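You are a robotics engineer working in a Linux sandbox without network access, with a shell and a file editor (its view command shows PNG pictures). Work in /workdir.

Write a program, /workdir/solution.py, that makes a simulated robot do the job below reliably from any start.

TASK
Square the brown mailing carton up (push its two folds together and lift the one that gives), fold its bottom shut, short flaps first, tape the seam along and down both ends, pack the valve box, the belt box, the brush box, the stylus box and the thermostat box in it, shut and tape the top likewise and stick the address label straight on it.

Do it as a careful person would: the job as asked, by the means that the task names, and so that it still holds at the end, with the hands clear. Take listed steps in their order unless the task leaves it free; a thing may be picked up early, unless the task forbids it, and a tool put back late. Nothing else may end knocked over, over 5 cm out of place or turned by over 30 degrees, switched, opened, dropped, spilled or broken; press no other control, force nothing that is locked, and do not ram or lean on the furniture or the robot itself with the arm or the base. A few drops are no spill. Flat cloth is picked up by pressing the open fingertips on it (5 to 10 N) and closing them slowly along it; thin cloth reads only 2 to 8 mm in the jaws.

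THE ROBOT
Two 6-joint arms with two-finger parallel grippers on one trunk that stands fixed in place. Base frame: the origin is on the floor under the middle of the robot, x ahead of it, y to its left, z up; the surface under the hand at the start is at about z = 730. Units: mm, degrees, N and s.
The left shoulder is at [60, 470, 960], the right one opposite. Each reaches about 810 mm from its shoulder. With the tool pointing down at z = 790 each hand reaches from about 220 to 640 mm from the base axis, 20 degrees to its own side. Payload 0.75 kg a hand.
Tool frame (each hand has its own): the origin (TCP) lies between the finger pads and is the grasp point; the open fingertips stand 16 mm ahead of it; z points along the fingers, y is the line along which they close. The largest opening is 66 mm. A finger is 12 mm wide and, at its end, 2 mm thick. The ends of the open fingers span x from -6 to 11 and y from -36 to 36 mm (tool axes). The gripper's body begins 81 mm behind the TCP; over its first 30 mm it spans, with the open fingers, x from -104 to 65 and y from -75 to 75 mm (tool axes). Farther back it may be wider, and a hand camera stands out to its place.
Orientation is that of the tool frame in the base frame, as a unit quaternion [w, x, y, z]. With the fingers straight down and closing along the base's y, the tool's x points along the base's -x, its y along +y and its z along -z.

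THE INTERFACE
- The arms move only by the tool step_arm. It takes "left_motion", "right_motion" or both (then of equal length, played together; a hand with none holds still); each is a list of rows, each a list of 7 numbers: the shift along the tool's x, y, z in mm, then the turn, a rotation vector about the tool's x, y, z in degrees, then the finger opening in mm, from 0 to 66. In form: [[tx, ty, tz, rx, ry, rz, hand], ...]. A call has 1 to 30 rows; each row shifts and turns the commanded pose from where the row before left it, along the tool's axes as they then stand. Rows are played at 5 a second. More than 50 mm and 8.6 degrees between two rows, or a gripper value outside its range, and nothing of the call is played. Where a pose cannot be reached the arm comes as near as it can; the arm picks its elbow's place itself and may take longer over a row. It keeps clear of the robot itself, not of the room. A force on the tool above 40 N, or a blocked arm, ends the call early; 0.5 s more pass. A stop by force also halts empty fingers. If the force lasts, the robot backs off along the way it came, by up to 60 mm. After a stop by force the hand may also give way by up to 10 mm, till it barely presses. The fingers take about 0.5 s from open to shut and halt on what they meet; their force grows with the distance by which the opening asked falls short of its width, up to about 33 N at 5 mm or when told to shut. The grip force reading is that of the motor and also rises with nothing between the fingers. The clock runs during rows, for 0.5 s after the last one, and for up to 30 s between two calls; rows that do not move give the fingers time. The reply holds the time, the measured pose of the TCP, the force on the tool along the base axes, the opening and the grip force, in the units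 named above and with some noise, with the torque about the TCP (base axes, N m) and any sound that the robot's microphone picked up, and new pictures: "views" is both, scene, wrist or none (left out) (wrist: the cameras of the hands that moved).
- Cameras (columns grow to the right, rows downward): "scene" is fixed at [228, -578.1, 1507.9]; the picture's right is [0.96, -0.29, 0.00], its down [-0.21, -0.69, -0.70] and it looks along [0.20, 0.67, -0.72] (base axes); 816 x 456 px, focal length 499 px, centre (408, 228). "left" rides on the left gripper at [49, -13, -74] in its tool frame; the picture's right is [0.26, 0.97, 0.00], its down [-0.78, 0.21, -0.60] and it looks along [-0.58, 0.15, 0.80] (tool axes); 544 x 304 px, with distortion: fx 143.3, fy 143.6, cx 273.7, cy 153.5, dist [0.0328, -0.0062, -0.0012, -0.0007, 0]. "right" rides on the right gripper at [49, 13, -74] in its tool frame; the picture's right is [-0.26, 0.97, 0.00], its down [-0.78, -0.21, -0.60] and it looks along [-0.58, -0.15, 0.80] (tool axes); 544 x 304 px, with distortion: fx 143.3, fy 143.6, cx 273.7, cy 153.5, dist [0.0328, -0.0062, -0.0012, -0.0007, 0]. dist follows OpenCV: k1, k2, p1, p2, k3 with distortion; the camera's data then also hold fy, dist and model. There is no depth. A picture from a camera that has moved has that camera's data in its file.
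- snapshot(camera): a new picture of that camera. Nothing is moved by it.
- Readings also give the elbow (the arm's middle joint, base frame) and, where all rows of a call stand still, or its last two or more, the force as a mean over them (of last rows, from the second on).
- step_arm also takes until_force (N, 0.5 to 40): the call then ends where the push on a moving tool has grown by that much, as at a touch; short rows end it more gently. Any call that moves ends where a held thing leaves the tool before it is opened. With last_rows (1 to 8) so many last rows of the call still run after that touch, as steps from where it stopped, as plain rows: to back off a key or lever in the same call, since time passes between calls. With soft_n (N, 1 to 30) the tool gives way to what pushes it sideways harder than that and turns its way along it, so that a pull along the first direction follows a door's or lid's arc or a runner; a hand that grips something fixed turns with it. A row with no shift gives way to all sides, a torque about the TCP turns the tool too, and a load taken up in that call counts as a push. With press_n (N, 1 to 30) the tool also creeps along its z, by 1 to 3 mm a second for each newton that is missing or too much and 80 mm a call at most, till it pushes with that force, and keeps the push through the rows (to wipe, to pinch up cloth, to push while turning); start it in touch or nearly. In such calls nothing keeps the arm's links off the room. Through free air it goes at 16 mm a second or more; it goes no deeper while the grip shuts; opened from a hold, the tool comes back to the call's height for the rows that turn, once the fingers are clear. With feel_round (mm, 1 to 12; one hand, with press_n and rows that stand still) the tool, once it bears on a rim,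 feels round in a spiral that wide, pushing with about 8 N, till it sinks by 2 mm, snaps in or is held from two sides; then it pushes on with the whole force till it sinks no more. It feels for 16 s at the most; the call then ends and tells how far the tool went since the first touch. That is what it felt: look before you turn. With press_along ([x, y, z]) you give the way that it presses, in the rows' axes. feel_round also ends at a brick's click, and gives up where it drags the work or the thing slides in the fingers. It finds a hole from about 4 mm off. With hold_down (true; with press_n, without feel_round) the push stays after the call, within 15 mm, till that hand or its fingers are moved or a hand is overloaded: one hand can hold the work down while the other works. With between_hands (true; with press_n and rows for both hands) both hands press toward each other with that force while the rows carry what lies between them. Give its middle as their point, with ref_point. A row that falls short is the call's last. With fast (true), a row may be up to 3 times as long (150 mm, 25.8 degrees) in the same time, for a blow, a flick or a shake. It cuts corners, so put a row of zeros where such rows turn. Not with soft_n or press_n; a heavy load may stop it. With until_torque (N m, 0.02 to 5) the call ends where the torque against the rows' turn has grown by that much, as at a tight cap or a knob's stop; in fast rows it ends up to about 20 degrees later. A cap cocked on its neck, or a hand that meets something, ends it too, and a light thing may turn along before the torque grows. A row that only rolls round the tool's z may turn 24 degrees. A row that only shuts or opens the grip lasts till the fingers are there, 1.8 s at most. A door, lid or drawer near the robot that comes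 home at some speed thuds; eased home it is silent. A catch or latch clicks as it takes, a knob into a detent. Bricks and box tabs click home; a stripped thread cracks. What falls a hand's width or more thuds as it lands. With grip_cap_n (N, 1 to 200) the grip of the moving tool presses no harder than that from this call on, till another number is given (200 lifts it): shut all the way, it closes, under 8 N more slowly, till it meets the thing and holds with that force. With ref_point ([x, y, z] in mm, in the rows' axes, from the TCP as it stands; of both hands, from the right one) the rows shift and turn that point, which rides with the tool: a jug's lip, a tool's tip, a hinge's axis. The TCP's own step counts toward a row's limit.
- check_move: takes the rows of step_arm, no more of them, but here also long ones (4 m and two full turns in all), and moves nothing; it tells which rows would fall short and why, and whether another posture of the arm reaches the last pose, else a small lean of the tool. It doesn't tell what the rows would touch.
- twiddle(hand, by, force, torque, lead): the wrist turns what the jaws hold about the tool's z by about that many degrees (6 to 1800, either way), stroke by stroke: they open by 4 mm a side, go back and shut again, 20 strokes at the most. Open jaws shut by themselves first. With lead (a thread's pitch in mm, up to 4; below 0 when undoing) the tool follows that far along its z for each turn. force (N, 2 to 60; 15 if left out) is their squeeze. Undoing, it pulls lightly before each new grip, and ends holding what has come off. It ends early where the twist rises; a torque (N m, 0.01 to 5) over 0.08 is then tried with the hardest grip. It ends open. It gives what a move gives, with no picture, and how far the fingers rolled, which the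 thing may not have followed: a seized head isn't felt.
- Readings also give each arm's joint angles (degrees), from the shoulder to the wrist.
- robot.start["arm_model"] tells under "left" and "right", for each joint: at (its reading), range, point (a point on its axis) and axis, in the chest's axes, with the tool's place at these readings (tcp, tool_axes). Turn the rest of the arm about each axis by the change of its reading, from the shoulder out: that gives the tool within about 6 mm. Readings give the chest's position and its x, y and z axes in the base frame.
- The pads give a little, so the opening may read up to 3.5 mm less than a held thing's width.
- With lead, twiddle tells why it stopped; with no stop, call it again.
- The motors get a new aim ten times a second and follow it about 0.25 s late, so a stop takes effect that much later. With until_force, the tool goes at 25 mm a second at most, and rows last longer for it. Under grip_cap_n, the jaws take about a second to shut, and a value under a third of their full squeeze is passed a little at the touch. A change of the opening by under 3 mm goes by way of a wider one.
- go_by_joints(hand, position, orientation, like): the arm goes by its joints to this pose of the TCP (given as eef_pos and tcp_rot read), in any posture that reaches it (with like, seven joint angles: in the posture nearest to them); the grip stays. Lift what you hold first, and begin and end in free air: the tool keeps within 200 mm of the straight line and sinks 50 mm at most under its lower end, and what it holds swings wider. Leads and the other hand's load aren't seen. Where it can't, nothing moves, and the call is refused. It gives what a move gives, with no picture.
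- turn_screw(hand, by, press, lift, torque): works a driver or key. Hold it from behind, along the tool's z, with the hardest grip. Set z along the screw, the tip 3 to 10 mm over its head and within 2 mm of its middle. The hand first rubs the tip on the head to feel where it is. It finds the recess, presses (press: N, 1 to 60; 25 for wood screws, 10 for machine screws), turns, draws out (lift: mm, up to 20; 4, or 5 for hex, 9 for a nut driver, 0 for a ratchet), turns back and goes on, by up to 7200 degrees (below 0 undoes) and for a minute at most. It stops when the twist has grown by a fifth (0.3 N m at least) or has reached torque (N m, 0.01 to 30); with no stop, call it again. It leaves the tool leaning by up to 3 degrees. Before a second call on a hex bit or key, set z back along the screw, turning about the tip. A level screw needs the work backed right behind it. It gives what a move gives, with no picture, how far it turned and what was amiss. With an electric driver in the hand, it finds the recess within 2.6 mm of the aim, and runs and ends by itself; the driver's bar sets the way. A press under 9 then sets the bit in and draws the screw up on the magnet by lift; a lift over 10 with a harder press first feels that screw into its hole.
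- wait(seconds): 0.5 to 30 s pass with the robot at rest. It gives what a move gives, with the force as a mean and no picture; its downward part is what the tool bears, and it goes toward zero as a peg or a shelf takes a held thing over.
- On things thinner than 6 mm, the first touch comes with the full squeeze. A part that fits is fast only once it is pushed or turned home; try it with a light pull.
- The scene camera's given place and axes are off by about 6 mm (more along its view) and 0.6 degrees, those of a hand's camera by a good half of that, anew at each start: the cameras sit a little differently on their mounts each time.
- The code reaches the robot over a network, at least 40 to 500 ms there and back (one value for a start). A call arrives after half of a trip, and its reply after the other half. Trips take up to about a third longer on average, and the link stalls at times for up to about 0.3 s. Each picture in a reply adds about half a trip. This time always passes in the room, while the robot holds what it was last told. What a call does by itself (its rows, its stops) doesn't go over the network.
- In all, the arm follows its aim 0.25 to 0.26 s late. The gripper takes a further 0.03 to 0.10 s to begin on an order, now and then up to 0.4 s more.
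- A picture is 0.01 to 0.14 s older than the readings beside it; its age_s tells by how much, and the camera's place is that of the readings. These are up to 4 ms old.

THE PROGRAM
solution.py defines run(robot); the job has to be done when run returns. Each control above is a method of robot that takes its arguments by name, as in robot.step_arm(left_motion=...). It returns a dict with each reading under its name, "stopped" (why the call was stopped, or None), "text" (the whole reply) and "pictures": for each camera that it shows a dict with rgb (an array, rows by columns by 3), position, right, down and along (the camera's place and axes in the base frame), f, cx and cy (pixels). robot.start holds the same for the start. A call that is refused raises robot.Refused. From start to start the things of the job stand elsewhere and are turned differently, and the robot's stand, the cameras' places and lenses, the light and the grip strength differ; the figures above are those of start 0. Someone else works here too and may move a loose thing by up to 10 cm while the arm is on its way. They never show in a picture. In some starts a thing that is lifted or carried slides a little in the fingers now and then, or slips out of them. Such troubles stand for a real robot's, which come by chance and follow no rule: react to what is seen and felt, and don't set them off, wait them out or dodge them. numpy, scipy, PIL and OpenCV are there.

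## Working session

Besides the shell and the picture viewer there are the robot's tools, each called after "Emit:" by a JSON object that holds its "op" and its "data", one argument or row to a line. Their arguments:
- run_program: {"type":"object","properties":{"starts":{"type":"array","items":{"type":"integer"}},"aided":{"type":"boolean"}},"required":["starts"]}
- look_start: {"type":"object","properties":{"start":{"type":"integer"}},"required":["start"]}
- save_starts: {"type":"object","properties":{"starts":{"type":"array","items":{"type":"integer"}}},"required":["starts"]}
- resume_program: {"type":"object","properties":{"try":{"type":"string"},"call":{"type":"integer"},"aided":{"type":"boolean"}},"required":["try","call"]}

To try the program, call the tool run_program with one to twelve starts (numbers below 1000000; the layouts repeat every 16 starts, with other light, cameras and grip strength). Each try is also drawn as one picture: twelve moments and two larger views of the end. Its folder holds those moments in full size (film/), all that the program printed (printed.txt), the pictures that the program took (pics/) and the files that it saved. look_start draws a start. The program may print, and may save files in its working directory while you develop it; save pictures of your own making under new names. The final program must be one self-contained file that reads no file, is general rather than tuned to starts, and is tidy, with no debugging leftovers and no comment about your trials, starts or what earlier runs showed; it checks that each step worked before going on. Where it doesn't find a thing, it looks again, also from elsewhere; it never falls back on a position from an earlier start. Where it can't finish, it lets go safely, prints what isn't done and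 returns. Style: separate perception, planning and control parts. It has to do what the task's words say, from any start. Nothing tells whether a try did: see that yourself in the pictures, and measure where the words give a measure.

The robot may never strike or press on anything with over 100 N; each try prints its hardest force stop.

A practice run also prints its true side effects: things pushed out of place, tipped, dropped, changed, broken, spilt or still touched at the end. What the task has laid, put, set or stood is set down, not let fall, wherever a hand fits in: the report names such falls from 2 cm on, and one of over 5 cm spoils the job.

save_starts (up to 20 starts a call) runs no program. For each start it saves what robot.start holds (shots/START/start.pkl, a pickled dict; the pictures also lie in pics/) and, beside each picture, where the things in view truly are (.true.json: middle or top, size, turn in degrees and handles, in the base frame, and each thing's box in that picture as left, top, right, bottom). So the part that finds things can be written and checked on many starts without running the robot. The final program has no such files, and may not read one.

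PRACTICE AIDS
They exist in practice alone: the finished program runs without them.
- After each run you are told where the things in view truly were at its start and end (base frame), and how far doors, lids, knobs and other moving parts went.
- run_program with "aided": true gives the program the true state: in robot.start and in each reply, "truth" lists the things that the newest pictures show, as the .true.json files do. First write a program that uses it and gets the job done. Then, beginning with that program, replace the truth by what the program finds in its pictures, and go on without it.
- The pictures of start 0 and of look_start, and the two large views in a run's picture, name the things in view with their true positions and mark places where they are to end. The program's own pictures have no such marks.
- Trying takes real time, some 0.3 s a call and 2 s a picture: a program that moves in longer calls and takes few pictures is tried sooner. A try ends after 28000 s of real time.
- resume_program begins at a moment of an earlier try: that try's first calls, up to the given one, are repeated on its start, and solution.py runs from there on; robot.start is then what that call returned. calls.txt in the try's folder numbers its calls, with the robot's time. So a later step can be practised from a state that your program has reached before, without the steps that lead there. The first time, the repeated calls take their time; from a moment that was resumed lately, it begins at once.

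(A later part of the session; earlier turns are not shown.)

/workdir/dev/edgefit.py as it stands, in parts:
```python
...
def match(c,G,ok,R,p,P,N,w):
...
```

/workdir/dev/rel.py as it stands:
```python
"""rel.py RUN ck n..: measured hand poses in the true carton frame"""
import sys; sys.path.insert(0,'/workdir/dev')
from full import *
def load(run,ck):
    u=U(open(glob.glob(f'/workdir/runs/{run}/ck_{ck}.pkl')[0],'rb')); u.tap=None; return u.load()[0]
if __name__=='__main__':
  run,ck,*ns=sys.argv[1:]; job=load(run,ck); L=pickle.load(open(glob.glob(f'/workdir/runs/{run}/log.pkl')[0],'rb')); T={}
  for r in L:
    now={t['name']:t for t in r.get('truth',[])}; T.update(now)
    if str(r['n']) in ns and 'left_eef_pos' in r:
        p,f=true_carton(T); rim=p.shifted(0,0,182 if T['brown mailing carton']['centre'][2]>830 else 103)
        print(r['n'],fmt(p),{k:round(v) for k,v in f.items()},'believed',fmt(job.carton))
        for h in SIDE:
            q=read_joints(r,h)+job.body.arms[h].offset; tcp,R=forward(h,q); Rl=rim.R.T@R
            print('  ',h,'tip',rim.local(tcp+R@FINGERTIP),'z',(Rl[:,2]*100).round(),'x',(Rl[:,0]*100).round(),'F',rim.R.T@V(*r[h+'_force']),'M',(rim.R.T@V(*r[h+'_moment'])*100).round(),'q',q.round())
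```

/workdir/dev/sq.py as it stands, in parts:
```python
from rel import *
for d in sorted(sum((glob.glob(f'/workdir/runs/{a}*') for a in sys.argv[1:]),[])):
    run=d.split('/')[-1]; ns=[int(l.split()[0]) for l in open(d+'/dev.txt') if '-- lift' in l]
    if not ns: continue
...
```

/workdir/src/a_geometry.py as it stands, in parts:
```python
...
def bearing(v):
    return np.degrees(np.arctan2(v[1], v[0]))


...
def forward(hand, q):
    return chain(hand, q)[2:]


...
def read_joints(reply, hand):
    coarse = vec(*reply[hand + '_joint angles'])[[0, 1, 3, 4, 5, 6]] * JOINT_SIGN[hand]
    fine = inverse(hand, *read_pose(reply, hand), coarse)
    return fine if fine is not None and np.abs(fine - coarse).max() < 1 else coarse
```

```bash
cd /workdir; grep -n "log.pkl" dev/*.py | cut -c1-110; ls runs/065_start24/o*.jpg runs/065_start20/o*.jpg runs/065_start21/o*.jpg | sed 's/.*start//' | tr '\n' ' '
```

```text
dev/calls.py:4:L=pickle.load(open(glob.glob(f'/workdir/runs/{sys.argv[1]}/log.pkl')[0],'rb')); T={}
dev/data.py:4:    L=pickle.load(open(glob.glob(f'/workdir/runs/{run}/log.pkl')[0],'rb')); views=[]; T={}; last
dev/dur.py:3:L=pickle.load(open(glob.glob(f'/workdir/runs/{sys.argv[1]}/log.pkl')[0],'rb')); a,b=map(int,sys.a
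dev/exp.py:52:            finally: pickle.dump(b.robot.log,open('log.pkl','wb'))
dev/full.py:99:        finally: pickle.dump(tap.log,open('log.pkl','wb')); sys.stdout=out
dev/gunhand.py:5:  job=load(run,1); L=pickle.load(open(glob.glob(f'/workdir/runs/{run}/log.pkl')[0],'rb'))
dev/gunlog.py:4:    L=pickle.load(open(glob.glob(f'/workdir/runs/{run}/log.pkl')[0],'rb')); T={}
dev/jl.py:4:L=pickle.load(open(glob.glob(f'/workdir/runs/{run}/log.pkl')[0],'rb')); cmd={}
dev/lg.py:5:L=pickle.load(open(d+'/log.pkl','rb')); h=sys.argv[1]
dev/lib.py:83:        pickle.dump(s.log,open('log.pkl','wb'))
dev/lib.py:144:            L=pickle.load(open(f'/workdir/runs/{state[0]}/log.pkl','rb')); st=[r for r in L if 
dev/off.py:6:    d=glob.glob(f'/workdir/runs/{run}*')[0]; L=pickle.load(open(d+'/log.pkl','rb'))
dev/pics.py:5:    a,*crop=a.split('@'); run,ns=a.split(':'); L={r['n']:r for r in pickle.load(open(glob.glob(f
dev/rel.py:7:  run,ck,*ns=sys.argv[1:]; job=load(run,ck); L=pickle.load(open(glob.glob(f'/workdir/runs/{run}/l
dev/sq.py:5:    L={r['n']:r for r in pickle.load(open(d+'/log.pkl','rb'))}; job=load(run,1); T={}
dev/t_cal.py:21:    L=pickle.load(open(f'../runs/{run}/log.pkl','rb')); T=truth_of(L); out=[]; ims=[]
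dev/t_free.py:3:for f in sorted(glob.glob('/workdir/runs/0[2-5]*/log.pkl')):
dev/t_geo.py:10:for run in ('005_start0','005_start3'): sets.append(truth_of(pickle.load(open(f'../runs/{run}/
dev/t_gunmass.py:6:  L=pickle.load(open(glob.glob(f'/workdir/runs/{run}/log.pkl')[0],'rb')); cmd={}; h='right'
dev/t_press.py:3:run=sys.argv[1]; L=pickle.load(open(glob.glob(f'/workdir/runs/{run}*/log.pkl')[0],'rb'))
dev/t_stiff.py:6:    L=pickle.load(open(f+'/log.pkl','rb'))
dev/t_stiff2.py:5:    L=pickle.load(open(f'/workdir/runs/{run}/log.pkl','rb')); cmd={}; D=[]
dev/t_stiff3.py:5:    L=pickle.load(open(f'/workdir/runs/{run}/log.pkl','rb')); cmd={}
dev/t_stiff4.py:3:L=pickle.load(open(f'/workdir/runs/063_start0/log.pkl','rb')); cmd={}; D=[]; h='left'
dev/t_table.py:4:    L=pickle.load(open(f'../runs/{run}/log.pkl','rb')); T=truth_of(L); print(T['red tape gun'
dev/unfold.py:5:    d=glob.glob(f'/workdir/runs/{run}')[0]; L=pickle.load(open(d+'/log.pkl','rb'))
20/o039.jpg 20/o043.jpg 20/o052.jpg 20/o058.jpg 20/o073.jpg 20/o087.jpg 20/o099.jpg 20/o103.jpg 20/o113.jpg 20/o131.jpg 20/o145.jpg 20/o153.jpg 20/o156.jpg 20/o159.jpg 20/o203.jpg 20/o207.jpg 20/o211.jpg 20/o226.jpg 20/o229.jpg 20/o234.jpg 20/o278.jpg 20/o294.jpg 20/o306.jpg 20/o309.jpg 20/o314.jpg 20/o329.jpg 20/o334.jpg 20/o349.jpg 20/o352.jpg 20/o367.jpg 20/o370.jpg 20/o385.jpg 20/o389.jpg 20/o405.jpg 20/o416.jpg 20/o442.jpg 20/o470.jpg 20/o484.jpg 20/o496.jpg 20/o500.jpg 20/o514.jpg 20/o518.jpg 21/o039.jpg 21/o043.jpg 21/o052.jpg 21/o056.jpg 21/o077.jpg 21/o083.jpg 21/o104.jpg 21/o108.jpg 21/o117.jpg 21/o122.jpg 21/o137.jpg 21/o151.jpg 21/o163.jpg 21/o173.jpg 21/o192.jpg 21/o205.jpg 21/o212.jpg 21/o215.jpg 21/o220.jpg 21/o267.jpg 21/o283.jpg 21/o295.jpg 21/o298.jpg 21/o302.jpg 21/o317.jpg 21/o322.jpg 21/o337.jpg 21/o342.jpg 21/o370.jpg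 21/o373.jpg 21/o378.jpg 21/o394.jpg 21/o399.jpg 21/o417.jpg 21/o428.jpg 21/o446.jpg 21/o463.jpg 21/o471.jpg 21/o474.jpg 21/o477.jpg 21/o524.jpg 21/o528.jpg 21/o532.jpg 21/o549.jpg 21/o552.jpg 21/o555.jpg 24/o039.jpg 24/o043.jpg 24/o052.jpg 24/o056.jpg 24/o065.jpg 24/o070.jpg 24/o091.jpg 24/o096.jpg 24/o105.jpg 24/o111.jpg 24/o126.jpg 24/o140.jpg 24/o152.jpg 24/o156.jpg 24/o167.jpg 24/o185.jpg 24/o198.jpg 24/o205.jpg 24/o208.jpg 24/o213.jpg 24/o261.jpg 24/o265.jpg 24/o269.jpg 24/o283.jpg 24/o286.jpg 24/o291.jpg 24/o338.jpg 24/o342.jpg 24/o346.jpg 24/o361.jpg 24/o364.jpg 24/o367.jpg 24/o414.jpg 24/o418.jpg 24/o422.jpg 
```

```bash
cd /workdir/dev; cat > tp.py <<'E'
"""tp.py RUNPREFIX..: compact table of the tape passes"""
import sys,glob,re
for d in sorted(sum((glob.glob(f'/workdir/runs/{a}*') for a in sys.argv[1:]),[])):
    o=[]; g=''
    for l in open(d+'/dev.txt'):
        m=re.match(r'\s*(\d+) see GUN \((.*?),(.*?),(.*?)\).*true \((.*?),(.*?),(.*?)\)',l)
        if m: v=list(map(float,m.groups())); g=f'gun {v[1]-v[4]:.0f},{v[2]-v[5]:.0f},{v[3]-v[6]:.0f}'
        m=re.match(r'\s*(\d+) -- \((.*?)\) (\S+) (\S+) (\S+) \[.*?\] (\S+) (.*) \[',l)
        if m: o.append(f"{m[3]},{m[4]},{m[5]}:{float(m[6])-21.5:.1f}"+''.join(w[0] for w in m[7].split(', ') if w!='None').upper()); n=m[1]
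        if o and ('taped' in l or 'Trouble' in l): print(d[-11:].replace('_start',' '),n,g,l.strip()[:20],'\n  ',*o); o=[]
E
python3 tp.py 065; cd ..; python3 - <<'E'
import cv2,numpy as np
f=['065_start24/o261.jpg','065_start20/o203.jpg','065_start21/o524.jpg','065_start20/o278.jpg']
cv2.imwrite('viz/m.png',np.vstack([cv2.imread('runs/'+x) for x in f]))
E
```

```text
065 19 217 gun -9,2,0 taped 1.00 
   101,2,-45:2.1 99,-1,-23:2.1R 98,-0,-3:2.2R 116,2,22:0.3 92,3,25:0.3 57,1,17:0.7R 14,1,17:0.7R -35,-1,18:0.7RR -61,3,20:0.2R -97,-1,14:0.4R -131,-3,-13:0.2R -112,1,-12:1.3R -110,-1,-33:1.9 -109,-0,-52:1.9
065 20 186 gun -4,10,0 taped 0.00 
   96,-0,-48:2.4 91,-2,-24:3.1R 90,-0,-6:3.2R 112,1,20:0.6 89,3,23:0.0 54,-1,9:2.1RR 14,-1,10:2.1R -37,-1,12:2.2R -68,4,19:0.8R -97,-2,10:0.8 -132,-5,-20:0.4R -106,5,-15:2.2 -102,2,-39:2.5 -102,2,-53:2.6
065 20 261 gun -2,11,1 taped 1.00 
   96,1,-44:2.6R 95,-2,-24:2.7R 92,-2,-4:2.8 112,0,20:0.5 90,1,21:0.1 55,-1,11:1.3RR 13,-0,11:1.3RR -36,1,12:1.3R -62,2,16:0.4R -94,-2,12:1.0R -132,-3,-16:0.1R -107,6,-10:2.2R -100,0,-37:2.7 -102,1,-51:2.7
065 21 248 gun -9,-6,-1 taped 1.00 
   106,-1,-47:1.4 104,-2,-24:1.8R 104,-0,-5:1.8R 115,0,20:0.1 94,2,20:0.1 62,3,17:0.1RR 20,2,17:0.2R -28,-1,18:0.2R -53,2,19:0.0R -89,-1,15:0.0R -129,-4,-13:0.0R -109,2,-10:1.6R -107,-0,-33:2.1R -107,-1,-52:2.1
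065 21 505 gun -9,-6,-1 taped 0.11 
   103,-3,-46:1.7R 100,-1,-23:2.1SR 100,-1,-4:2.2R 115,1,21:0.1 92,2,22:0.1 57,7,19:0.1 14,3,20:0.1S -33,1,20:0.1 -58,1,22:0.1 -94,-4,14:0.1 -133,-7,-15:0.1 -113,1,-13:1.7R -110,0,-36:1.8 -110,0,-55:1.8
065 22 184 gun -9,-8,-1 taped 1.00 
   102,-1,-47:1.9 99,-3,-25:2.2R 98,-1,-7:2.5R 116,2,20:0.8 91,2,24:0.2 58,2,17:1.1RR 16,1,17:1.1R -34,0,18:1.1R -59,2,21:0.4R -94,-4,14:0.3R -132,-4,-19:0.1R -110,2,-14:1.5R -107,0,-36:1.5R -107,-0,-55:1.5
065 24 242 gun -11,-6,-1 taped 0.00 
   96,-3,-46:2.7 92,-0,-23:3.1 91,-0,-4:3.2 116,2,22:0.9 89,1,24:0.1 52,-5,7:2.8RR 11,-1,8:2.8R -37,1,11:2.9RR -64,4,19:3.1R -105,-3,13:0.9 -132,-2,-17:0.5 -105,6,-13:2.8R -100,2,-37:3.1 -102,2,-52:3.3
065 24 319 gun -10,-5,-1 taped 0.00 
   93,-2,-44:3.2 92,-3,-23:3.3 91,-1,-3:3.3 113,1,22:0.3 90,2,24:0.6 54,-2,7:2.4RR 12,-0,8:2.4RR -37,1,11:2.4R -64,6,19:1.7R -100,-1,11:1.0 -133,-2,-15:0.6R -104,7,-11:2.6 -100,3,-34:2.5 -100,1,-53:2.5
065 24 395 gun -11,-6,-1 taped 0.00 
   96,-3,-48:3.2 93,-1,-23:3.4 92,0,-4:3.5 117,4,22:0.1 92,1,22:0.1 56,-3,6:2.8RR 15,-2,7:2.9RR -37,1,10:2.9RR -62,5,19:2.8R -99,-2,11:0.7R -130,-2,-16:0.5R -102,5,-13:2.5 -98,2,-35:2.7 -98,1,-53:2.7
065 25 188 gun -9,-4,-1 taped 1.00 
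   98,-0,-48:2.5 95,-2,-24:2.6R 94,-2,-6:2.7R 114,2,21:0.2 88,2,22:0.2 53,2,16:0.4RR 13,1,16:0.4R -37,0,17:0.4RR -63,4,18:0.4R -97,-1,11:0.6R -134,-6,-18:0.1R -113,1,-15:1.5R -111,2,-37:1.5 -108,-1,-55:1.6
065 28 218 gun -10,2,-1 taped 0.57 
   99,0,-47:2.4 97,-2,-26:2.6R 94,-0,-8:2.7R 113,2,18:0.6 87,4,23:0.3 57,3,16:1.0SR 14,0,16:1.0R -35,-1,17:1.1RR -61,1,19:0.4R -96,-3,9:1.2R -131,-5,-19:0.3R -107,3,-16:2.3R -104,0,-38:2.2 -105,0,-55:2.2
```

View /workdir/viz/m.png

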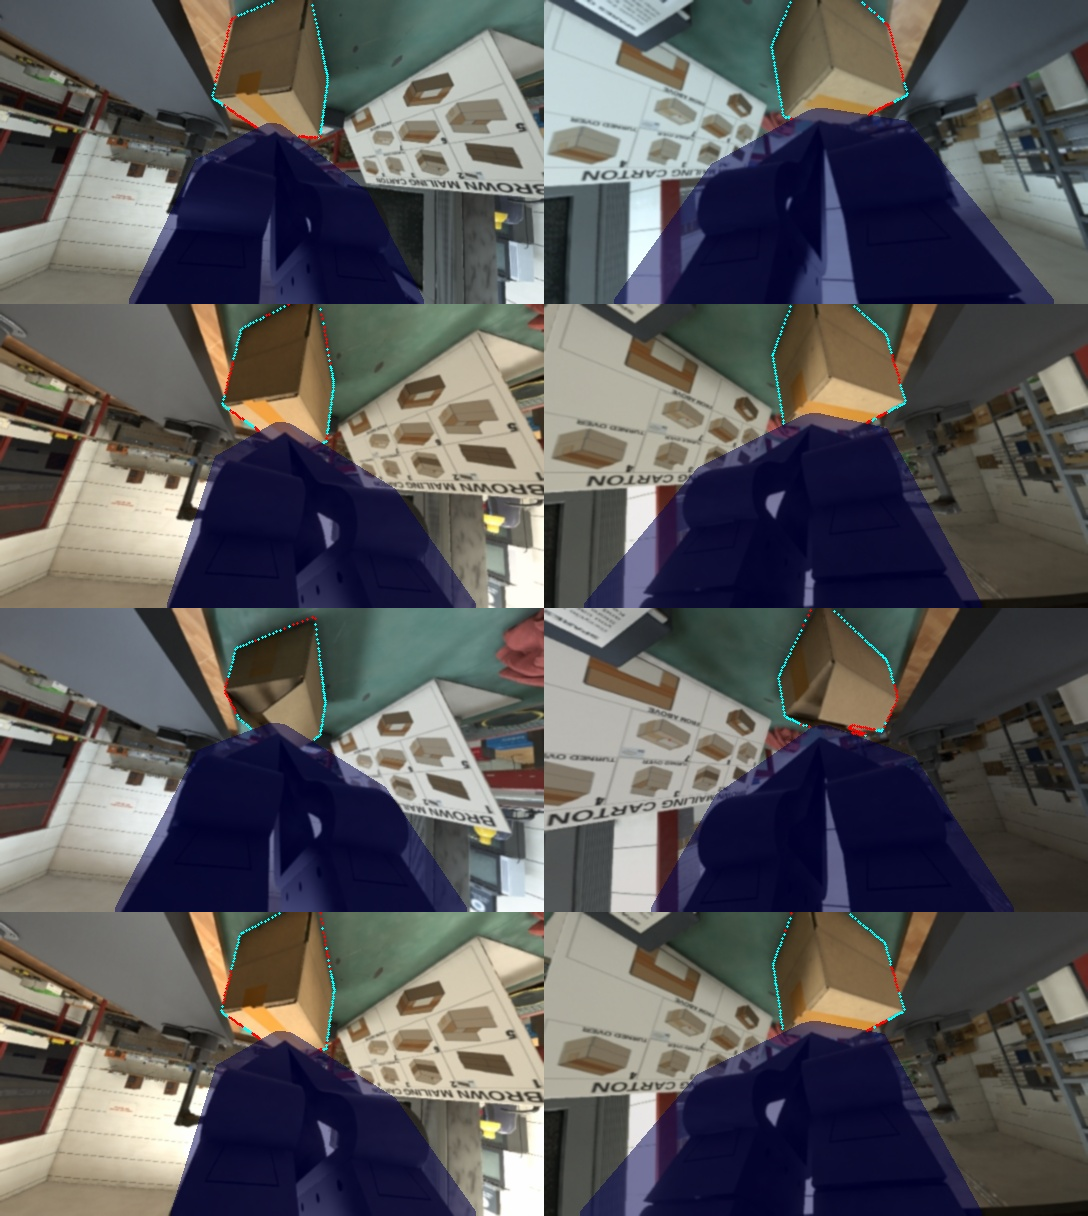

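```bash
cd /workdir/dev; ls ../runs/0[56]*/log.pkl | sed 's/.*runs.//;s/.log.pkl//' | tr '\n' ' '; echo; cat > tq.py <<'E'
"""tq.py RUN from to: twist torque, grip force and true gun pose in the hand"""
from rel import *
run,a,b=sys.argv[1],*map(int,sys.argv[2:4]); job=load(run,1)
for r in pickle.load(open(glob.glob(f'/workdir/runs/{run}/log.pkl')[0],'rb')):
    now={t['name']:t for t in r.get('truth',[])}
    if a<=r['n']<=b and 'right_motion' in r.get('kw',{}):
        tcp,R=forward('right',read_joints(r,'right')+job.body.arms['right'].offset); o=''
        if 'red tape gun' in now:
            t=now['red tape gun']; h=(V(*t['handles'][0])-tcp)@R; c=(V(*t['centre'])-tcp)@R; d=c-h
            o=f'centre {c.round()} twist {bearing(d)+10.6:.0f} pivot {np.degrees(np.arctan2(d[2],d[0])):.0f}'
        print(r['n'],'w',r['right_grip_width'],'Fg',r['right_gripper_force'],'M',(V(*r['right_moment'])@R*100).round(),'F',(V(*r['right_force'])@R).round(),o,r.get('heard',''))
E
python3 tq.py 064_start2 212 246; python3 tq.py 065_start25 158 192
```

```text
050_start0 051_start0 052_start0 053_start0 054_start0 055_start0 056_start0 056_start1 056_start2 056_start3 056_start4 056_start5 056_start6 056_start7 057_start10 057_start11 057_start12 057_start13 057_start14 057_start15 057_start8 057_start9 058_start3 058_start7 059_start12 059_start3 060_start19 060_start28 061_start12 061_start2 061_start5 061_start7 061_start9 062_start1 062_start11 062_start15 062_start2 062_start4 062_start7 062_start9 063_start0 064_start2 064_start4 064_start9 065_start25 
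212 w 45.1 Fg 0.1 M [-2. -1.  5.] F [ 1. -1. -2.] centre [ 58. -27.  -7.] twist -8 pivot -0 
213 w 23.2 Fg 32.5 M [-11. -13.  -2.] F [ 1. -1. -4.] centre [ 58. -23.  -7.] twist -7 pivot -0 
214 w 22.1 Fg 32.5 M [ -6.  15. -34.] F [-5. -4.  0.] centre [ 57. -24.  -5.] twist 0 pivot -1 
215 w 22.1 Fg 33.0 M [ -8. -11.  33.] F [ 8. -1. -0.] centre [ 60. -23.  -6.] twist 0 pivot -1 
216 w 22.1 Fg 32.9 M [-7. -4. 23.] F [2. 7. 0.] centre [ 63. -17.  -3.] twist 1 pivot -1 
217 w 22.1 Fg 32.5 M [ 4. -3. 32.] F [-0.  4.  3.] centre [ 55. -16.   2.] twist 0 pivot -1 
218 w 22.1 Fg 32.7 M [ 1. 19.  7.] F [2. 1. 6.] centre [ 58. -22.   1.] twist -0 pivot -2 
220 w 22.1 Fg 32.7 M [8. 5. 0.] F [ 2. -0.  1.] centre [ 54. -25.  -3.] twist 0 pivot -1 
221 w 22.1 Fg 32.6 M [ 3. 10. 11.] F [ 1. -1.  1.] centre [ 54. -25.  -3.] twist -0 pivot -1 
222 w 22.1 Fg 32.7 M [ 0. 16.  7.] F [-0. -1.  1.] centre [ 54. -25.  -4.] twist 0 pivot -1 
223 w 22.1 Fg 32.6 M [ 4. 16. -7.] F [ 5. -2.  7.] centre [ 54. -25.  -3.] twist -0 pivot -1 
224 w 23.4 Fg 33.5 M [  -9.  -18. -108.] F [ 6. -7.  8.] centre [ 52. -32.  -3.] twist -8 pivot -1 
225 w 23.6 Fg 32.8 M [  -7.  -17. -105.] F [10. -8.  0.] centre [ 52. -33.  -3.] twist -9 pivot -0 rip
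226 w 23.7 Fg 32.9 M [-12. -21. -97.] F [ 8. -9.  1.] centre [ 51. -34.  -3.] twist -10 pivot -1 rip
227 w 22.2 Fg 32.8 M [ -8. -12.  -7.] F [ 8. -3.  1.] centre [ 57. -29.   0.] twist -4 pivot 3 
228 w 21.7 Fg 33.2 M [ -1.  15. -72.] F [ 2. -7.  7.] centre [ 58. -27.   0.] twist -2 pivot 3 rip
229 w 21.6 Fg 33.3 M [ 6. -7.  7.] F [3. 0. 7.] centre [ 59. -25.   1.] twist -1 pivot 3 
230 w 22.7 Fg 33.3 M [-7.  4. 82.] F [-8. -2. -4.] centre [ 57. -18.  -3.] twist 6 pivot -1 rip, rip
231 w 22.7 Fg 32.9 M [-6.  2. 76.] F [-9. -3. -3.] centre [ 58. -17.  -4.] twist 7 pivot -1 rip
234 w 22.7 Fg 33.3 M [-7. 14. 59.] F [-9. -4. -2.] centre [ 57. -16.  -4.] twist 6 pivot -1 rip, rip
235 w 21.5 Fg 33.2 M [-18.   0.  -5.] F [-10.  -7.  -0.] centre [ 57. -22.  -4.] twist 0 pivot -1 
236 w 23.1 Fg 32.8 M [-10. -23. -88.] F [-5. -7. -3.] centre [ 55. -28.  -3.] twist -7 pivot -1 rip
237 w 23.1 Fg 33.6 M [-20.  -6. -79.] F [ 4. -8. -5.] centre [ 55. -27.  -3.] twist -7 pivot -1 rip
238 w 23.3 Fg 33.0 M [-11.  -9. -94.] F [  5. -10.  -5.] centre [ 54. -28.  -4.] twist -8 pivot -2 
239 w 23.3 Fg 32.8 M [-12.  -6. -37.] F [-7.  6.  6.] centre [ 55. -27.  -3.] twist -8 pivot -1 rip
240 w 24.5 Fg 33.1 M [ -13.   -1. -121.] F [-7. -5.  1.] centre [ 53. -30.  -3.] twist -11 pivot -2 rip
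241 w 25.5 Fg 32.7 M [   5.    2. -147.] F [-6. -5.  2.] centre [ 49. -33.  -3.] twist -16 pivot -2 
242 w 26.5 Fg 33.0 M [  -5.   -5. -167.] F [-6. -8.  1.] centre [ 49. -35.  -2.] twist -18 pivot -1 
243 w 27.4 Fg 33.4 M [ -10.    1. -173.] F [-5. -7.  0.] centre [ 48. -36.  -3.] twist -20 pivot -2 
244 w 27.8 Fg 32.5 M [ -21.   -8. -198.] F [-6. -7.  2.] centre [ 47. -37.  -3.] twist -21 pivot -2 
245 w 28.3 Fg 32.9 M [  11.   16. -161.] F [-9. -0.  4.] centre [ 46. -39.  -2.] twist -22 pivot -1 rip
246 w 22.0 Fg 33.0 M [10. -2.  7.] F [4. 6. 8.] centre [ 58. -22.   1.] twist 2 pivot 3 rip
158 w 44.7 Fg 0.0 M [ 3.  8. -5.] F [-1. -0.  4.] centre [ 57. -16.  53.] twist 4 pivot -0 
160 w 44.7 Fg 0.1 M [  1. -10.   3.] F [ 1.  1. -2.] centre [ 56. -16.  -8.] twist 5 pivot 0 
161 w 23.0 Fg 32.9 M [-21.  32.  12.] F [-3.  1. -4.] centre [ 57. -17.  -9.] twist 4 pivot -0 
162 w 21.8 Fg 33.5 M [-5. 11.  4.] F [ 1. -0.  0.] centre [ 49. -20.   1.] twist 0 pivot 4 
163 w 21.8 Fg 32.8 M [ 5. 10. 33.] F [9. 2. 1.] centre [ 50. -21.  -1.] twist -0 pivot 4 
164 w 21.8 Fg 33.3 M [-12.  -4.  21.] F [-1.  7.  1.] centre [ 51. -19.  -1.] twist 0 pivot 3 
165 w 21.8 Fg 33.4 M [ 7. -2. 27.] F [-1.  7. -1.] centre [ 40. -21.   0.] twist 0 pivot 3 
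166 w 21.8 Fg 33.2 M [ 7. 22. -3.] F [ 2. -1.  3.] centre [ 52. -13.  -1.] twist 0 pivot 1 
167 w 21.8 Fg 33.6 M [ 3. 26. 20.] F [ 2. -1.  2.] centre [ 49. -12.  -0.] twist 0 pivot 2 
169 w 21.8 Fg 33.0 M [16. 10.  2.] F [0. 1. 1.] centre [ 47. -13.  -1.] twist 0 pivot 2 
170 w 21.8 Fg 33.2 M [ 2. 14.  8.] F [-0. -0.  1.] centre [ 48. -12.  -1.] twist -0 pivot 2 
171 w 21.8 Fg 33.1 M [ 0. 18.  9.] F [-0. -2.  0.] centre [ 48. -12.  -2.] twist 0 pivot 2 
172 w 21.8 Fg 32.8 M [ 5. 18. -3.] F [-1. -0.  1.] centre [ 48. -13.  -2.] twist -0 pivot 2 
173 w 24.0 Fg 32.7 M [   7.   19. -103.] F [ 1. -6.  4.] centre [ 47. -20.  -2.] twist -9 pivot 2 
174 w 24.1 Fg 33.1 M [  -1.  -23. -103.] F [ 8. -8. -0.] centre [ 47. -21.  -1.] twist -11 pivot 3 rip
175 w 24.2 Fg 32.8 M [   4.  -24. -100.] F [10. -7.  1.] centre [ 46. -22.  -2.] twist -12 pivot 3 rip
176 w 21.7 Fg 33.4 M [ -4. -17.  -4.] F [ 9. -3.  2.] centre [ 53. -12.  -1.] twist -1 pivot 4 
177 w 21.7 Fg 33.2 M [ 1.  9. 13.] F [ 3. -2.  8.] centre [ 53. -12.  -1.] twist -1 pivot 4 
178 w 21.9 Fg 33.0 M [-8.  9. 60.] F [-9. -3. -4.] centre [52. -8. -6.] twist 3 pivot -0 rip, rip
179 w 21.9 Fg 32.8 M [-6.  8. 57.] F [-10.  -4.  -3.] centre [51. -8. -8.] twist 3 pivot -1 rip
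182 w 21.9 Fg 33.0 M [-12.   8.  41.] F [-9. -5. -3.] centre [51. -6. -9.] twist 2 pivot -1 rip, rip
183 w 21.9 Fg 33.0 M [-15.  -1. -40.] F [-8. -6. -2.] centre [ 47. -10. -12.] twist -1 pivot -3 rip
184 w 22.1 Fg 33.0 M [ -8.  -9. -75.] F [-0. -9. -4.] centre [ 44. -13. -14.] twist -5 pivot -2 rip
185 w 21.6 Fg 32.7 M [-7.  7. 37.] F [10. -3. -7.] centre [ 45. -10. -15.] twist 0 pivot -0 rip
186 w 23.0 Fg 33.5 M [-12.  -1.  94.] F [ 6. -1. -8.] centre [ 47.  -6. -15.] twist 5 pivot -1 rip
187 w 23.0 Fg 32.5 M [-22.   3.  75.] F [-3.  3. -1.] centre [ 47.  -6. -15.] twist 6 pivot -1 
188 w 23.1 Fg 33.6 M [-22.   1.  82.] F [-3.  2.  0.] centre [ 48.  -5. -16.] twist 7 pivot -2 
189 w 23.3 Fg 32.8 M [14. -0. 65.] F [-7. 14.  6.] centre [ 49.  -3. -13.] twist 7 pivot -1 
190 w 21.6 Fg 33.3 M [6. 0. 8.] F [3. 7. 9.] centre [54. -8. -5.] twist 1 pivot 5 snap
```

```bash
cd /workdir; ls; wc -l src/*.py dev/*.py; cat solution.py
```

```text
crop.py
dev
last.sh
mont.py
ov.py
pics
rep.sh
runs
shots
solution.py
src
src_v1
src_v2
start0
viz
   147 src/a_geometry.py
   234 src/b_control.py
   275 src/c1_vision.py
   152 src/c2_eyes.py
   135 src/d1_layout.py
   560 src/d2_moves.py
   278 src/e_job.py
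    17 dev/calls.py
    29 dev/data.py
    17 dev/dry.py
    88 dev/dry2.py
    52 dev/dry3.py
    10 dev/dur.py
    65 dev/edgefit.py
   113 dev/exp.py
   101 dev/full.py
    13 dev/gunhand.py
    12 dev/gunlog.py
    16 dev/jl.py
     9 dev/lg.py
   252 dev/lib.py
    13 dev/off.py
    13 dev/pics.py
    15 dev/rel.py
    28 dev/s_gun.py
    33 dev/s_tape.py
    13 dev/sq.py
     5 dev/sub.py
    17 dev/t_base.py
    23 dev/t_box.py
    28 dev/t_buckle.py
    37 dev/t_cal.py
    43 dev/t_cal2.py
    68 dev/t_design.py
     7 dev/t_det.py
    15 dev/t_free.py
    21 dev/t_geo.py
     9 dev/t_gunik.py
    22 dev/t_gunmass.py
    23 dev/t_id.py
    20 dev/t_kdiff.py
    18 dev/t_leaf.py
    12 dev/t_mould.py
    15 dev/t_press.py
    10 dev/t_r.py
     8 dev/t_room.py
    17 dev/t_seg.py
    17 dev/t_stiff.py
    26 dev/t_stiff2.py
    20 dev/t_stiff3.py
    19 dev/t_stiff4.py
    14 dev/t_stiff5.py
    11 dev/t_survey.py
    16 dev/t_table.py
    24 dev/t_things.py
    14 dev/t_worlds.py
    15 dev/t_wr.py
     6 dev/tails.py
    10 dev/tp.py
    11 dev/tq.py
    24 dev/unfold.py
    29 dev/x_tape1.py
  3364 total
import sys; sys.path.insert(0,'/workdir/dev')
from full import *
run=runner(pics=('held','thermostat','c','e','long'),patience=3)
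```

```bash
cd /workdir; cat src/a_geometry.py src/b_control.py
```

```text
from functools import partial

import numpy as np
import cv2
from scipy.spatial import ConvexHull
from scipy.spatial.transform import Rotation


# ======================================================================================
# Geometry and kinematics (mm, degrees, N; base frame unless told otherwise)
# ======================================================================================

def vec(*a):
    return np.array(a, float)


X, Y, Z = np.eye(3)


def unit(v):
    return np.asarray(v, float) / np.linalg.norm(v)


def cos_sin(angle):
    return np.cos(np.radians(angle)), np.sin(np.radians(angle))


def heading(angle):
    return vec(*cos_sin(angle), 0)


def bearing(v):
    return np.degrees(np.arctan2(v[1], v[0]))


def wrap(angle, period=360.0):
    return (angle + period / 2) % period - period / 2


def rx(angle):
    c, s = cos_sin(angle)
    return np.array([[1, 0, 0], [0, c, -s], [0, s, c]])


def ry(angle):
    c, s = cos_sin(angle)
    return np.array([[c, 0, s], [0, 1, 0], [-s, 0, c]])


def rz(angle):
    c, s = cos_sin(angle)
    return np.array([[c, -s, 0], [s, c, 0], [0, 0, 1]])


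def rot(rotvec):
    return cv2.Rodrigues(np.radians(np.asarray(rotvec, float)))[0]


def rotvec(R):
    return Rotation.from_matrix(R).as_rotvec(degrees=True)


def cross(a, b):
    return vec(a[1] * b[2] - a[2] * b[1], a[2] * b[0] - a[0] * b[2], a[0] * b[1] - a[1] * b[0])


def pointing(yaw, pitch, roll=0.0):
    """Tool axes with the fingers toward `yaw`, `pitch` below level; at roll 0 they close sideways."""
    return rz(yaw) @ ry(90 + pitch) @ rz(roll)


SIDE = {'left': 1, 'right': -1}
JOINT_LOW = vec(-175, -104, 2, -175, -105, -175)
JOINT_HIGH = vec(175, 70, 178, 175, 126, 175)
JOINT_SIGN = {'left': vec(-1, 1, 1, -1, 1, -1), 'right': np.ones(6)}
UPPER_ARM, FOREARM, WRIST_TO_TCP = vec(60, 0, 300), 300.0, 200.0


def shoulder(hand):
    return vec(60, 470 * SIDE[hand], 960)


def chain(hand, q):
    """Points and directions of the six joint axes, and the tool pose."""
    R1 = rz(q[0])
    R2 = R1 @ ry(q[1])
    R3 = R2 @ ry(q[2])
    R4 = R3 @ rz(q[3])
    R6 = R4 @ ry(q[4]) @ rz(q[5])
    base = shoulder(hand)
    elbow = base + R2 @ UPPER_ARM
    wrist = elbow + FOREARM * R3[:, 2]
    points = np.array([base, base, elbow, wrist, wrist, wrist])
    axes = np.array([Z, R1[:, 1], R1[:, 1], R3[:, 2], R4[:, 1], R6[:, 2]])
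    return points, axes, wrist + WRIST_TO_TCP * R6[:, 2], R6


def forward(hand, q):
    return chain(hand, q)[2:]


def postures(hand, p, R):
    """All joint vectors (elbow up) that put the tool at this pose; the wrist's roll may lie beyond its stops."""
    w = p - WRIST_TO_TCP * R[:, 2] - shoulder(hand)
    upper, d = np.linalg.norm(UPPER_ARM), np.linalg.norm(w)
    if not 60 < d < upper + FOREARM - 1:
        return []
    crook = np.degrees(np.arctan2(UPPER_ARM[0], UPPER_ARM[2]))
    q1 = bearing(w)
    q2 = np.degrees(np.arctan2(np.hypot(w[0], w[1]), w[2])
                    - np.arccos((upper ** 2 + d ** 2 - FOREARM ** 2) / (2 * upper * d))) - crook
    q3 = 180 + crook - np.degrees(np.arccos((upper ** 2 + FOREARM ** 2 - d ** 2) / (2 * upper * FOREARM)))
    M = (rz(q1) @ ry(q2 + q3)).T @ R
    found = []
    for s in (1, -1):
        q = vec(q1, q2, q3, bearing(s * M[:2, 2]), s * np.degrees(np.arccos(np.clip(M[2, 2], -1, 1))),
                bearing((-s * M[2, 0], s * M[2, 1])))
        if (q >= JOINT_LOW)[:5].all() and (q <= JOINT_HIGH)[:5].all():
            found.append(q)
    return found


def inverse(hand, p, R, near=vec(0, 0, 90, 0, 60, 0)):
    found = (vec(*q[:5], near[5] + wrap(q[5] - near[5])) for q in postures(hand, p, R))
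    return min(found, key=lambda q: np.abs(q - near)[3:].sum(), default=None)


def between(a, b, share):
    """A posture on the way from a to b. While the wrist passes through straight, the other joints pause."""
    q = a + share * (b - a)
    if a[4] * b[4] < 0:
        band = min(12 / abs(a[4] - b[4]), 0.3)
        first, last = np.clip(a[4] / (a[4] - b[4]) + vec(-band, band), 0, 1)
        others = [0, 1, 2, 3, 5]
        q[others] = (a + (min(share, first) + max(share - last, 0)) / (first + 1 - last) * (b - a))[others]
    return q


def read_pose(reply, hand):
    w, x, y, z = reply[hand + '_tcp_rot']
    return vec(*reply[hand + '_eef_pos']), Rotation.from_quat([x, y, z, w]).as_matrix()


def read_joints(reply, hand):
    coarse = vec(*reply[hand + '_joint angles'])[[0, 1, 3, 4, 5, 6]] * JOINT_SIGN[hand]
    fine = inverse(hand, *read_pose(reply, hand), coarse)
    return fine if fine is not None and np.abs(fine - coarse).max() < 1 else coarse
# ======================================================================================
# Control: true poses and wanted forces are turned into rows for the soft, sagging arms
# ======================================================================================

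STIFFNESS = np.radians(vec(80, 265, 227, 38, 66, 10.4))     # N m per degree of each joint
FRICTION = vec(0.22, 0.57, 0.45, 0.17, 0.11, 0.33)          # degrees by which a joint stops short
UNCARRIED = (0.7, 0.8, 0.1)                                 # kg that sag at elbow, wrist and hand
FINGERTIP = vec(0, 0, 16)
NO_FORCE = np.zeros(3)


class Trouble(Exception):
    """A step did not come off."""


class FellShort(Trouble):
    """An arm could not follow its rows."""


class Way:
    """A way point: the tool's point `at` goes to `p` and pushes there with the force `push`."""

    def __init__(self, p, R, grip=None, push=NO_FORCE, at=np.zeros(3)):
        self.R, self.grip, self.push, self.at = R, grip, np.asarray(push, float), at
        self.p = np.asarray(p, float)

    def point(self, at):
        return self.p + self.R @ (at - self.at)

    def toward(self, goal, share):
        start = self.point(goal.at)
        return Way(start + share * (goal.p - start), self.R @ rot(share * rotvec(self.R.T @ goal.R)),
                   goal.grip, self.push + share * (goal.push - self.push), goal.at)

    def moved(self, shift=NO_FORCE, grip=None, push=NO_FORCE):
        return Way(self.p + shift, self.R, grip, push, self.at)

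    @property
    def tcp(self):
        return self.p - self.R @ self.at


class Place:
    """Where a thing stands: its origin and the way its first axis points."""

    def __init__(self, origin, yaw):
        self.origin, self.yaw, self.R = np.asarray(origin, float), float(yaw), rz(yaw)

    def point(self, *local):
        return self.origin + self.R @ vec(*local)

    def local(self, point):
        return (point - self.origin) @ self.R

    def shifted(self, *local, turn=0.0):
        return Place(self.point(*local), self.yaw + turn)

    def toward(self, other, share):
        return Place(self.origin + share * (other.origin - self.origin), self.yaw + share * wrap(other.yaw - self.yaw))

    def gap(self, other, radius=100.0):
        """By how much a point `radius` from the origin differs, at most, between the two places."""
        return np.linalg.norm((self.origin - other.origin)[:2]) + radius * abs(np.radians(wrap(self.yaw - other.yaw)))

    def way(self, local, R, grip=None, push=NO_FORCE, at=FINGERTIP):
        return Way(self.point(*local), self.R @ R, grip, self.R @ push, at)


class Arm:
    """One arm's calibration, what it was last told, and the model of its sag and friction."""

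    def __init__(self, hand):
        self.hand = hand
        self.offset = np.zeros(6)       # true joint angles less the read ones
        self.bias = np.zeros(6)         # what the sag model was seen to miss
        self.drag = np.zeros(6)         # the way in which each joint last slid
        self.load = (0.0, np.zeros(3))  # mass and centre of what the hand carries
        self.grip = 66.0
        self.q = self.aim = self.command = None

    def lead(self, q, way, drag):
        """By how much the motors must be told to go beyond q to get there and push as wanted."""
        points, axes, tcp, R = chain(self.hand, q)
        loads = [(points[2], 9.81 * UNCARRIED[0] * Z, 2), (points[3], 9.81 * UNCARRIED[1] * Z, 3),
                 (tcp - 100 * R[:, 2], 9.81 * UNCARRIED[2] * Z, 6),
                 (tcp + R @ self.load[1], 9.81 * self.load[0] * Z, 6), (tcp + R @ way.at, way.push, 6)]
        torque = np.zeros(6)
        for place, force, joints in loads:
            torque[:joints] += (np.cross(place - points, force) * axes).sum(1)[:joints] / 1000
        return torque / STIFFNESS + drag * FRICTION + self.bias

    def rows(self, steps):
        """Rows for a list of (joint angles, way point), each with the state that it leaves."""
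        q, drag, command, grip, out = self.q, self.drag, self.command, self.grip, []
        for q_next, way in steps:
            drag = np.clip(drag + (q_next - q) / 0.25, -1, 1)
            q, grip = q_next, grip if way.grip is None else float(way.grip)
            p, R = forward(self.hand, q - self.offset + self.lead(q, way, drag))
            shift, turn = command[1].T @ (p - command[0]), rotvec(command[1].T @ R)
            shift *= min(1, 49.5 / max(np.linalg.norm(shift), 1e-9))
            turn *= min(1, 8.5 / max(np.linalg.norm(turn), 1e-9))
            command = (command[0] + command[1] @ shift, command[1] @ rot(turn))
            out.append(([float(v) for v in (*shift, *turn, grip)], (q, way, drag, command, grip)))
        return out

    def within_stops(self, q):
        return vec(*q[:5], self.offset[5] + np.clip(q[5] - self.offset[5], -173, 173))

    def solve(self, ways):
        q, steps = self.q, []
        for way in ways:
            q_next = inverse(self.hand, way.tcp, way.R, q)
            if q_next is None or np.abs(q_next - q).max() > 45:
                raise Trouble(f'the {self.hand} hand cannot reach {way.p.round()}')
            q = self.within_stops(q_next)
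            steps.append((q, way))
        return steps


class Body:
    """Both arms and the link to the robot."""

    def __init__(self, robot):
        self.robot, self.reply = robot, robot.start
        self.arms = {hand: Arm(hand) for hand in SIDE}

    def joints(self, hand):
        return read_joints(self.reply, hand) + self.arms[hand].offset

    def where(self, hand, at=np.zeros(3)):
        """The measured true pose, as a way point of the tool's point `at`."""
        p, R = forward(hand, self.joints(hand))
        return Way(p + R @ at, R, at=at)

    def aim(self, hand):
        return self.arms[hand].aim

    def lag(self, hand):
        """By how much the tool lies off its aim."""
        return self.where(hand, self.aim(hand).at).p - self.aim(hand).p

    def width(self, hand):
        return self.reply[hand + '_grip_width']

    def force(self, hand):
        return vec(*self.reply.get(hand + '_mean force', self.reply[hand + '_force']))

    def anchor(self, hand, q=None):
        """Gives the arm an absolute command, so that the rows after it start from a known one."""
        arm = self.arms[hand]
        now = self.joints(hand)
        q = now if q is None else q
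        arm.q, arm.aim = q, Way(*forward(hand, q))
        arm.drag, arm.bias = np.clip((q - now) / 0.25, -1, 1), np.zeros(6)
        told = q - arm.offset + arm.lead(q, arm.aim, arm.drag)
        arm.command = p, R = forward(hand, told)
        x, y, z, w = Rotation.from_matrix(R).as_quat()
        like = np.insert(told * JOINT_SIGN[hand], 2, 0.0)
        self.reply = self.robot.go_by_joints(hand=hand, position=p.tolist(), orientation=[w, x, y, z],
                                             like=like.tolist())

    def play(self, steps, still=0, **options):
        """Plays (joint angles, way point) steps of one or both arms together."""
        count = max(len(s) for s in steps.values()) + still
        rows = {hand: self.arms[hand].rows(s + s[-1:] * (count - len(s))) for hand, s in steps.items()}
        for first in range(0, count, 30):
            part = {hand: r[first:first + 30] for hand, r in rows.items()}
            self.reply = self.robot.step_arm(**{hand + '_motion': [row for row, _ in r] for hand, r in part.items()},
                                             **options)
            for hand, r in part.items():
                arm = self.arms[hand]
                arm.q, arm.aim, arm.drag, arm.command, arm.grip = r[-1][1]
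            if self.reply['stopped']:
                for hand in part:
                    arm = self.arms[hand]
                    arm.q, arm.aim, arm.command = self.joints(hand), self.where(hand), read_pose(self.reply, hand)
                raise Trouble(self.reply['stopped'])
            if 'out of reach' in self.reply['text']:
                for hand in part:
                    self.anchor(hand)
                raise FellShort('an arm cannot follow its path')

    def move(self, speed=30.0, turn=6.0, still=0, **paths):
        """Straight moves through way points, given by hand; the two hands keep in step."""
        paths = {hand: [w] if isinstance(w, Way) else w for hand, w in paths.items()}
        last = {hand: self.arms[hand].aim for hand in paths}
        fine = {hand: [] for hand in paths}
        for goals in zip(*paths.values()):
            pairs = [(last[hand], goal) for hand, goal in zip(paths, goals)]
            count = max(int(np.ceil(max(np.linalg.norm(b.p - a.point(b.at)) / speed,
                                        np.linalg.norm(b.tcp - a.tcp) / 40,
                                        np.linalg.norm(rotvec(a.R.T @ b.R)) / turn,
                                        np.linalg.norm(b.push - a.push) / 6, 1e-3))) for a, b in pairs)
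            for hand, (a, b) in zip(paths, pairs):
                fine[hand] += [a.toward(b, (i + 1) / count) for i in range(count)]
                last[hand] = b
        self.play({hand: self.arms[hand].solve(ways) for hand, ways in fine.items()}, still)

    def swing(self, grip=None, **goals):
        """Moves in free air, straight in the joints, to joint angles given by hand."""
        count = 1
        while True:
            steps = {}
            for hand, goal in goals.items():
                path = [between(self.arms[hand].q, goal, i / count) for i in range(count + 1)]
                steps[hand] = [(q, Way(*forward(hand, q), grip)) for q in path]
            excess = max(max(np.linalg.norm(b.p - a.p) / 42, np.linalg.norm(rotvec(a.R.T @ b.R)) / 7.5,
                             np.abs(qb - qa).max() / 12)
                         for s in steps.values() for (qa, a), (qb, b) in zip(s, s[1:]))
            if excess <= 1:
                break
            count = max(count + 1, int(count * excess))
        try:
            self.play({hand: s[1:] for hand, s in steps.items()})
        except FellShort:
            for hand, goal in goals.items():
                self.anchor(hand, goal)

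    def wait(self, seconds):
        self.reply = self.robot.wait(seconds=seconds)

    def settle(self, *hands, within=1.5, tries=2):
        """In free air: takes out what the arms are seen to lie off their aims."""
        for _ in range(tries):
            off = [hand for hand in hands if np.linalg.norm(self.lag(hand)) > within]
            if not off:
                return
            for hand in off:
                arm = self.arms[hand]
                miss = arm.q - self.joints(hand)
                miss[np.abs(miss) < 0.07] = 0
                arm.bias = np.clip(arm.bias + miss, -4, 4)
                arm.drag = np.where(miss * arm.drag < 0, 0.8 * np.sign(miss), arm.drag)
            self.play({hand: [(self.arms[hand].q, self.aim(hand))] for hand in off})
```

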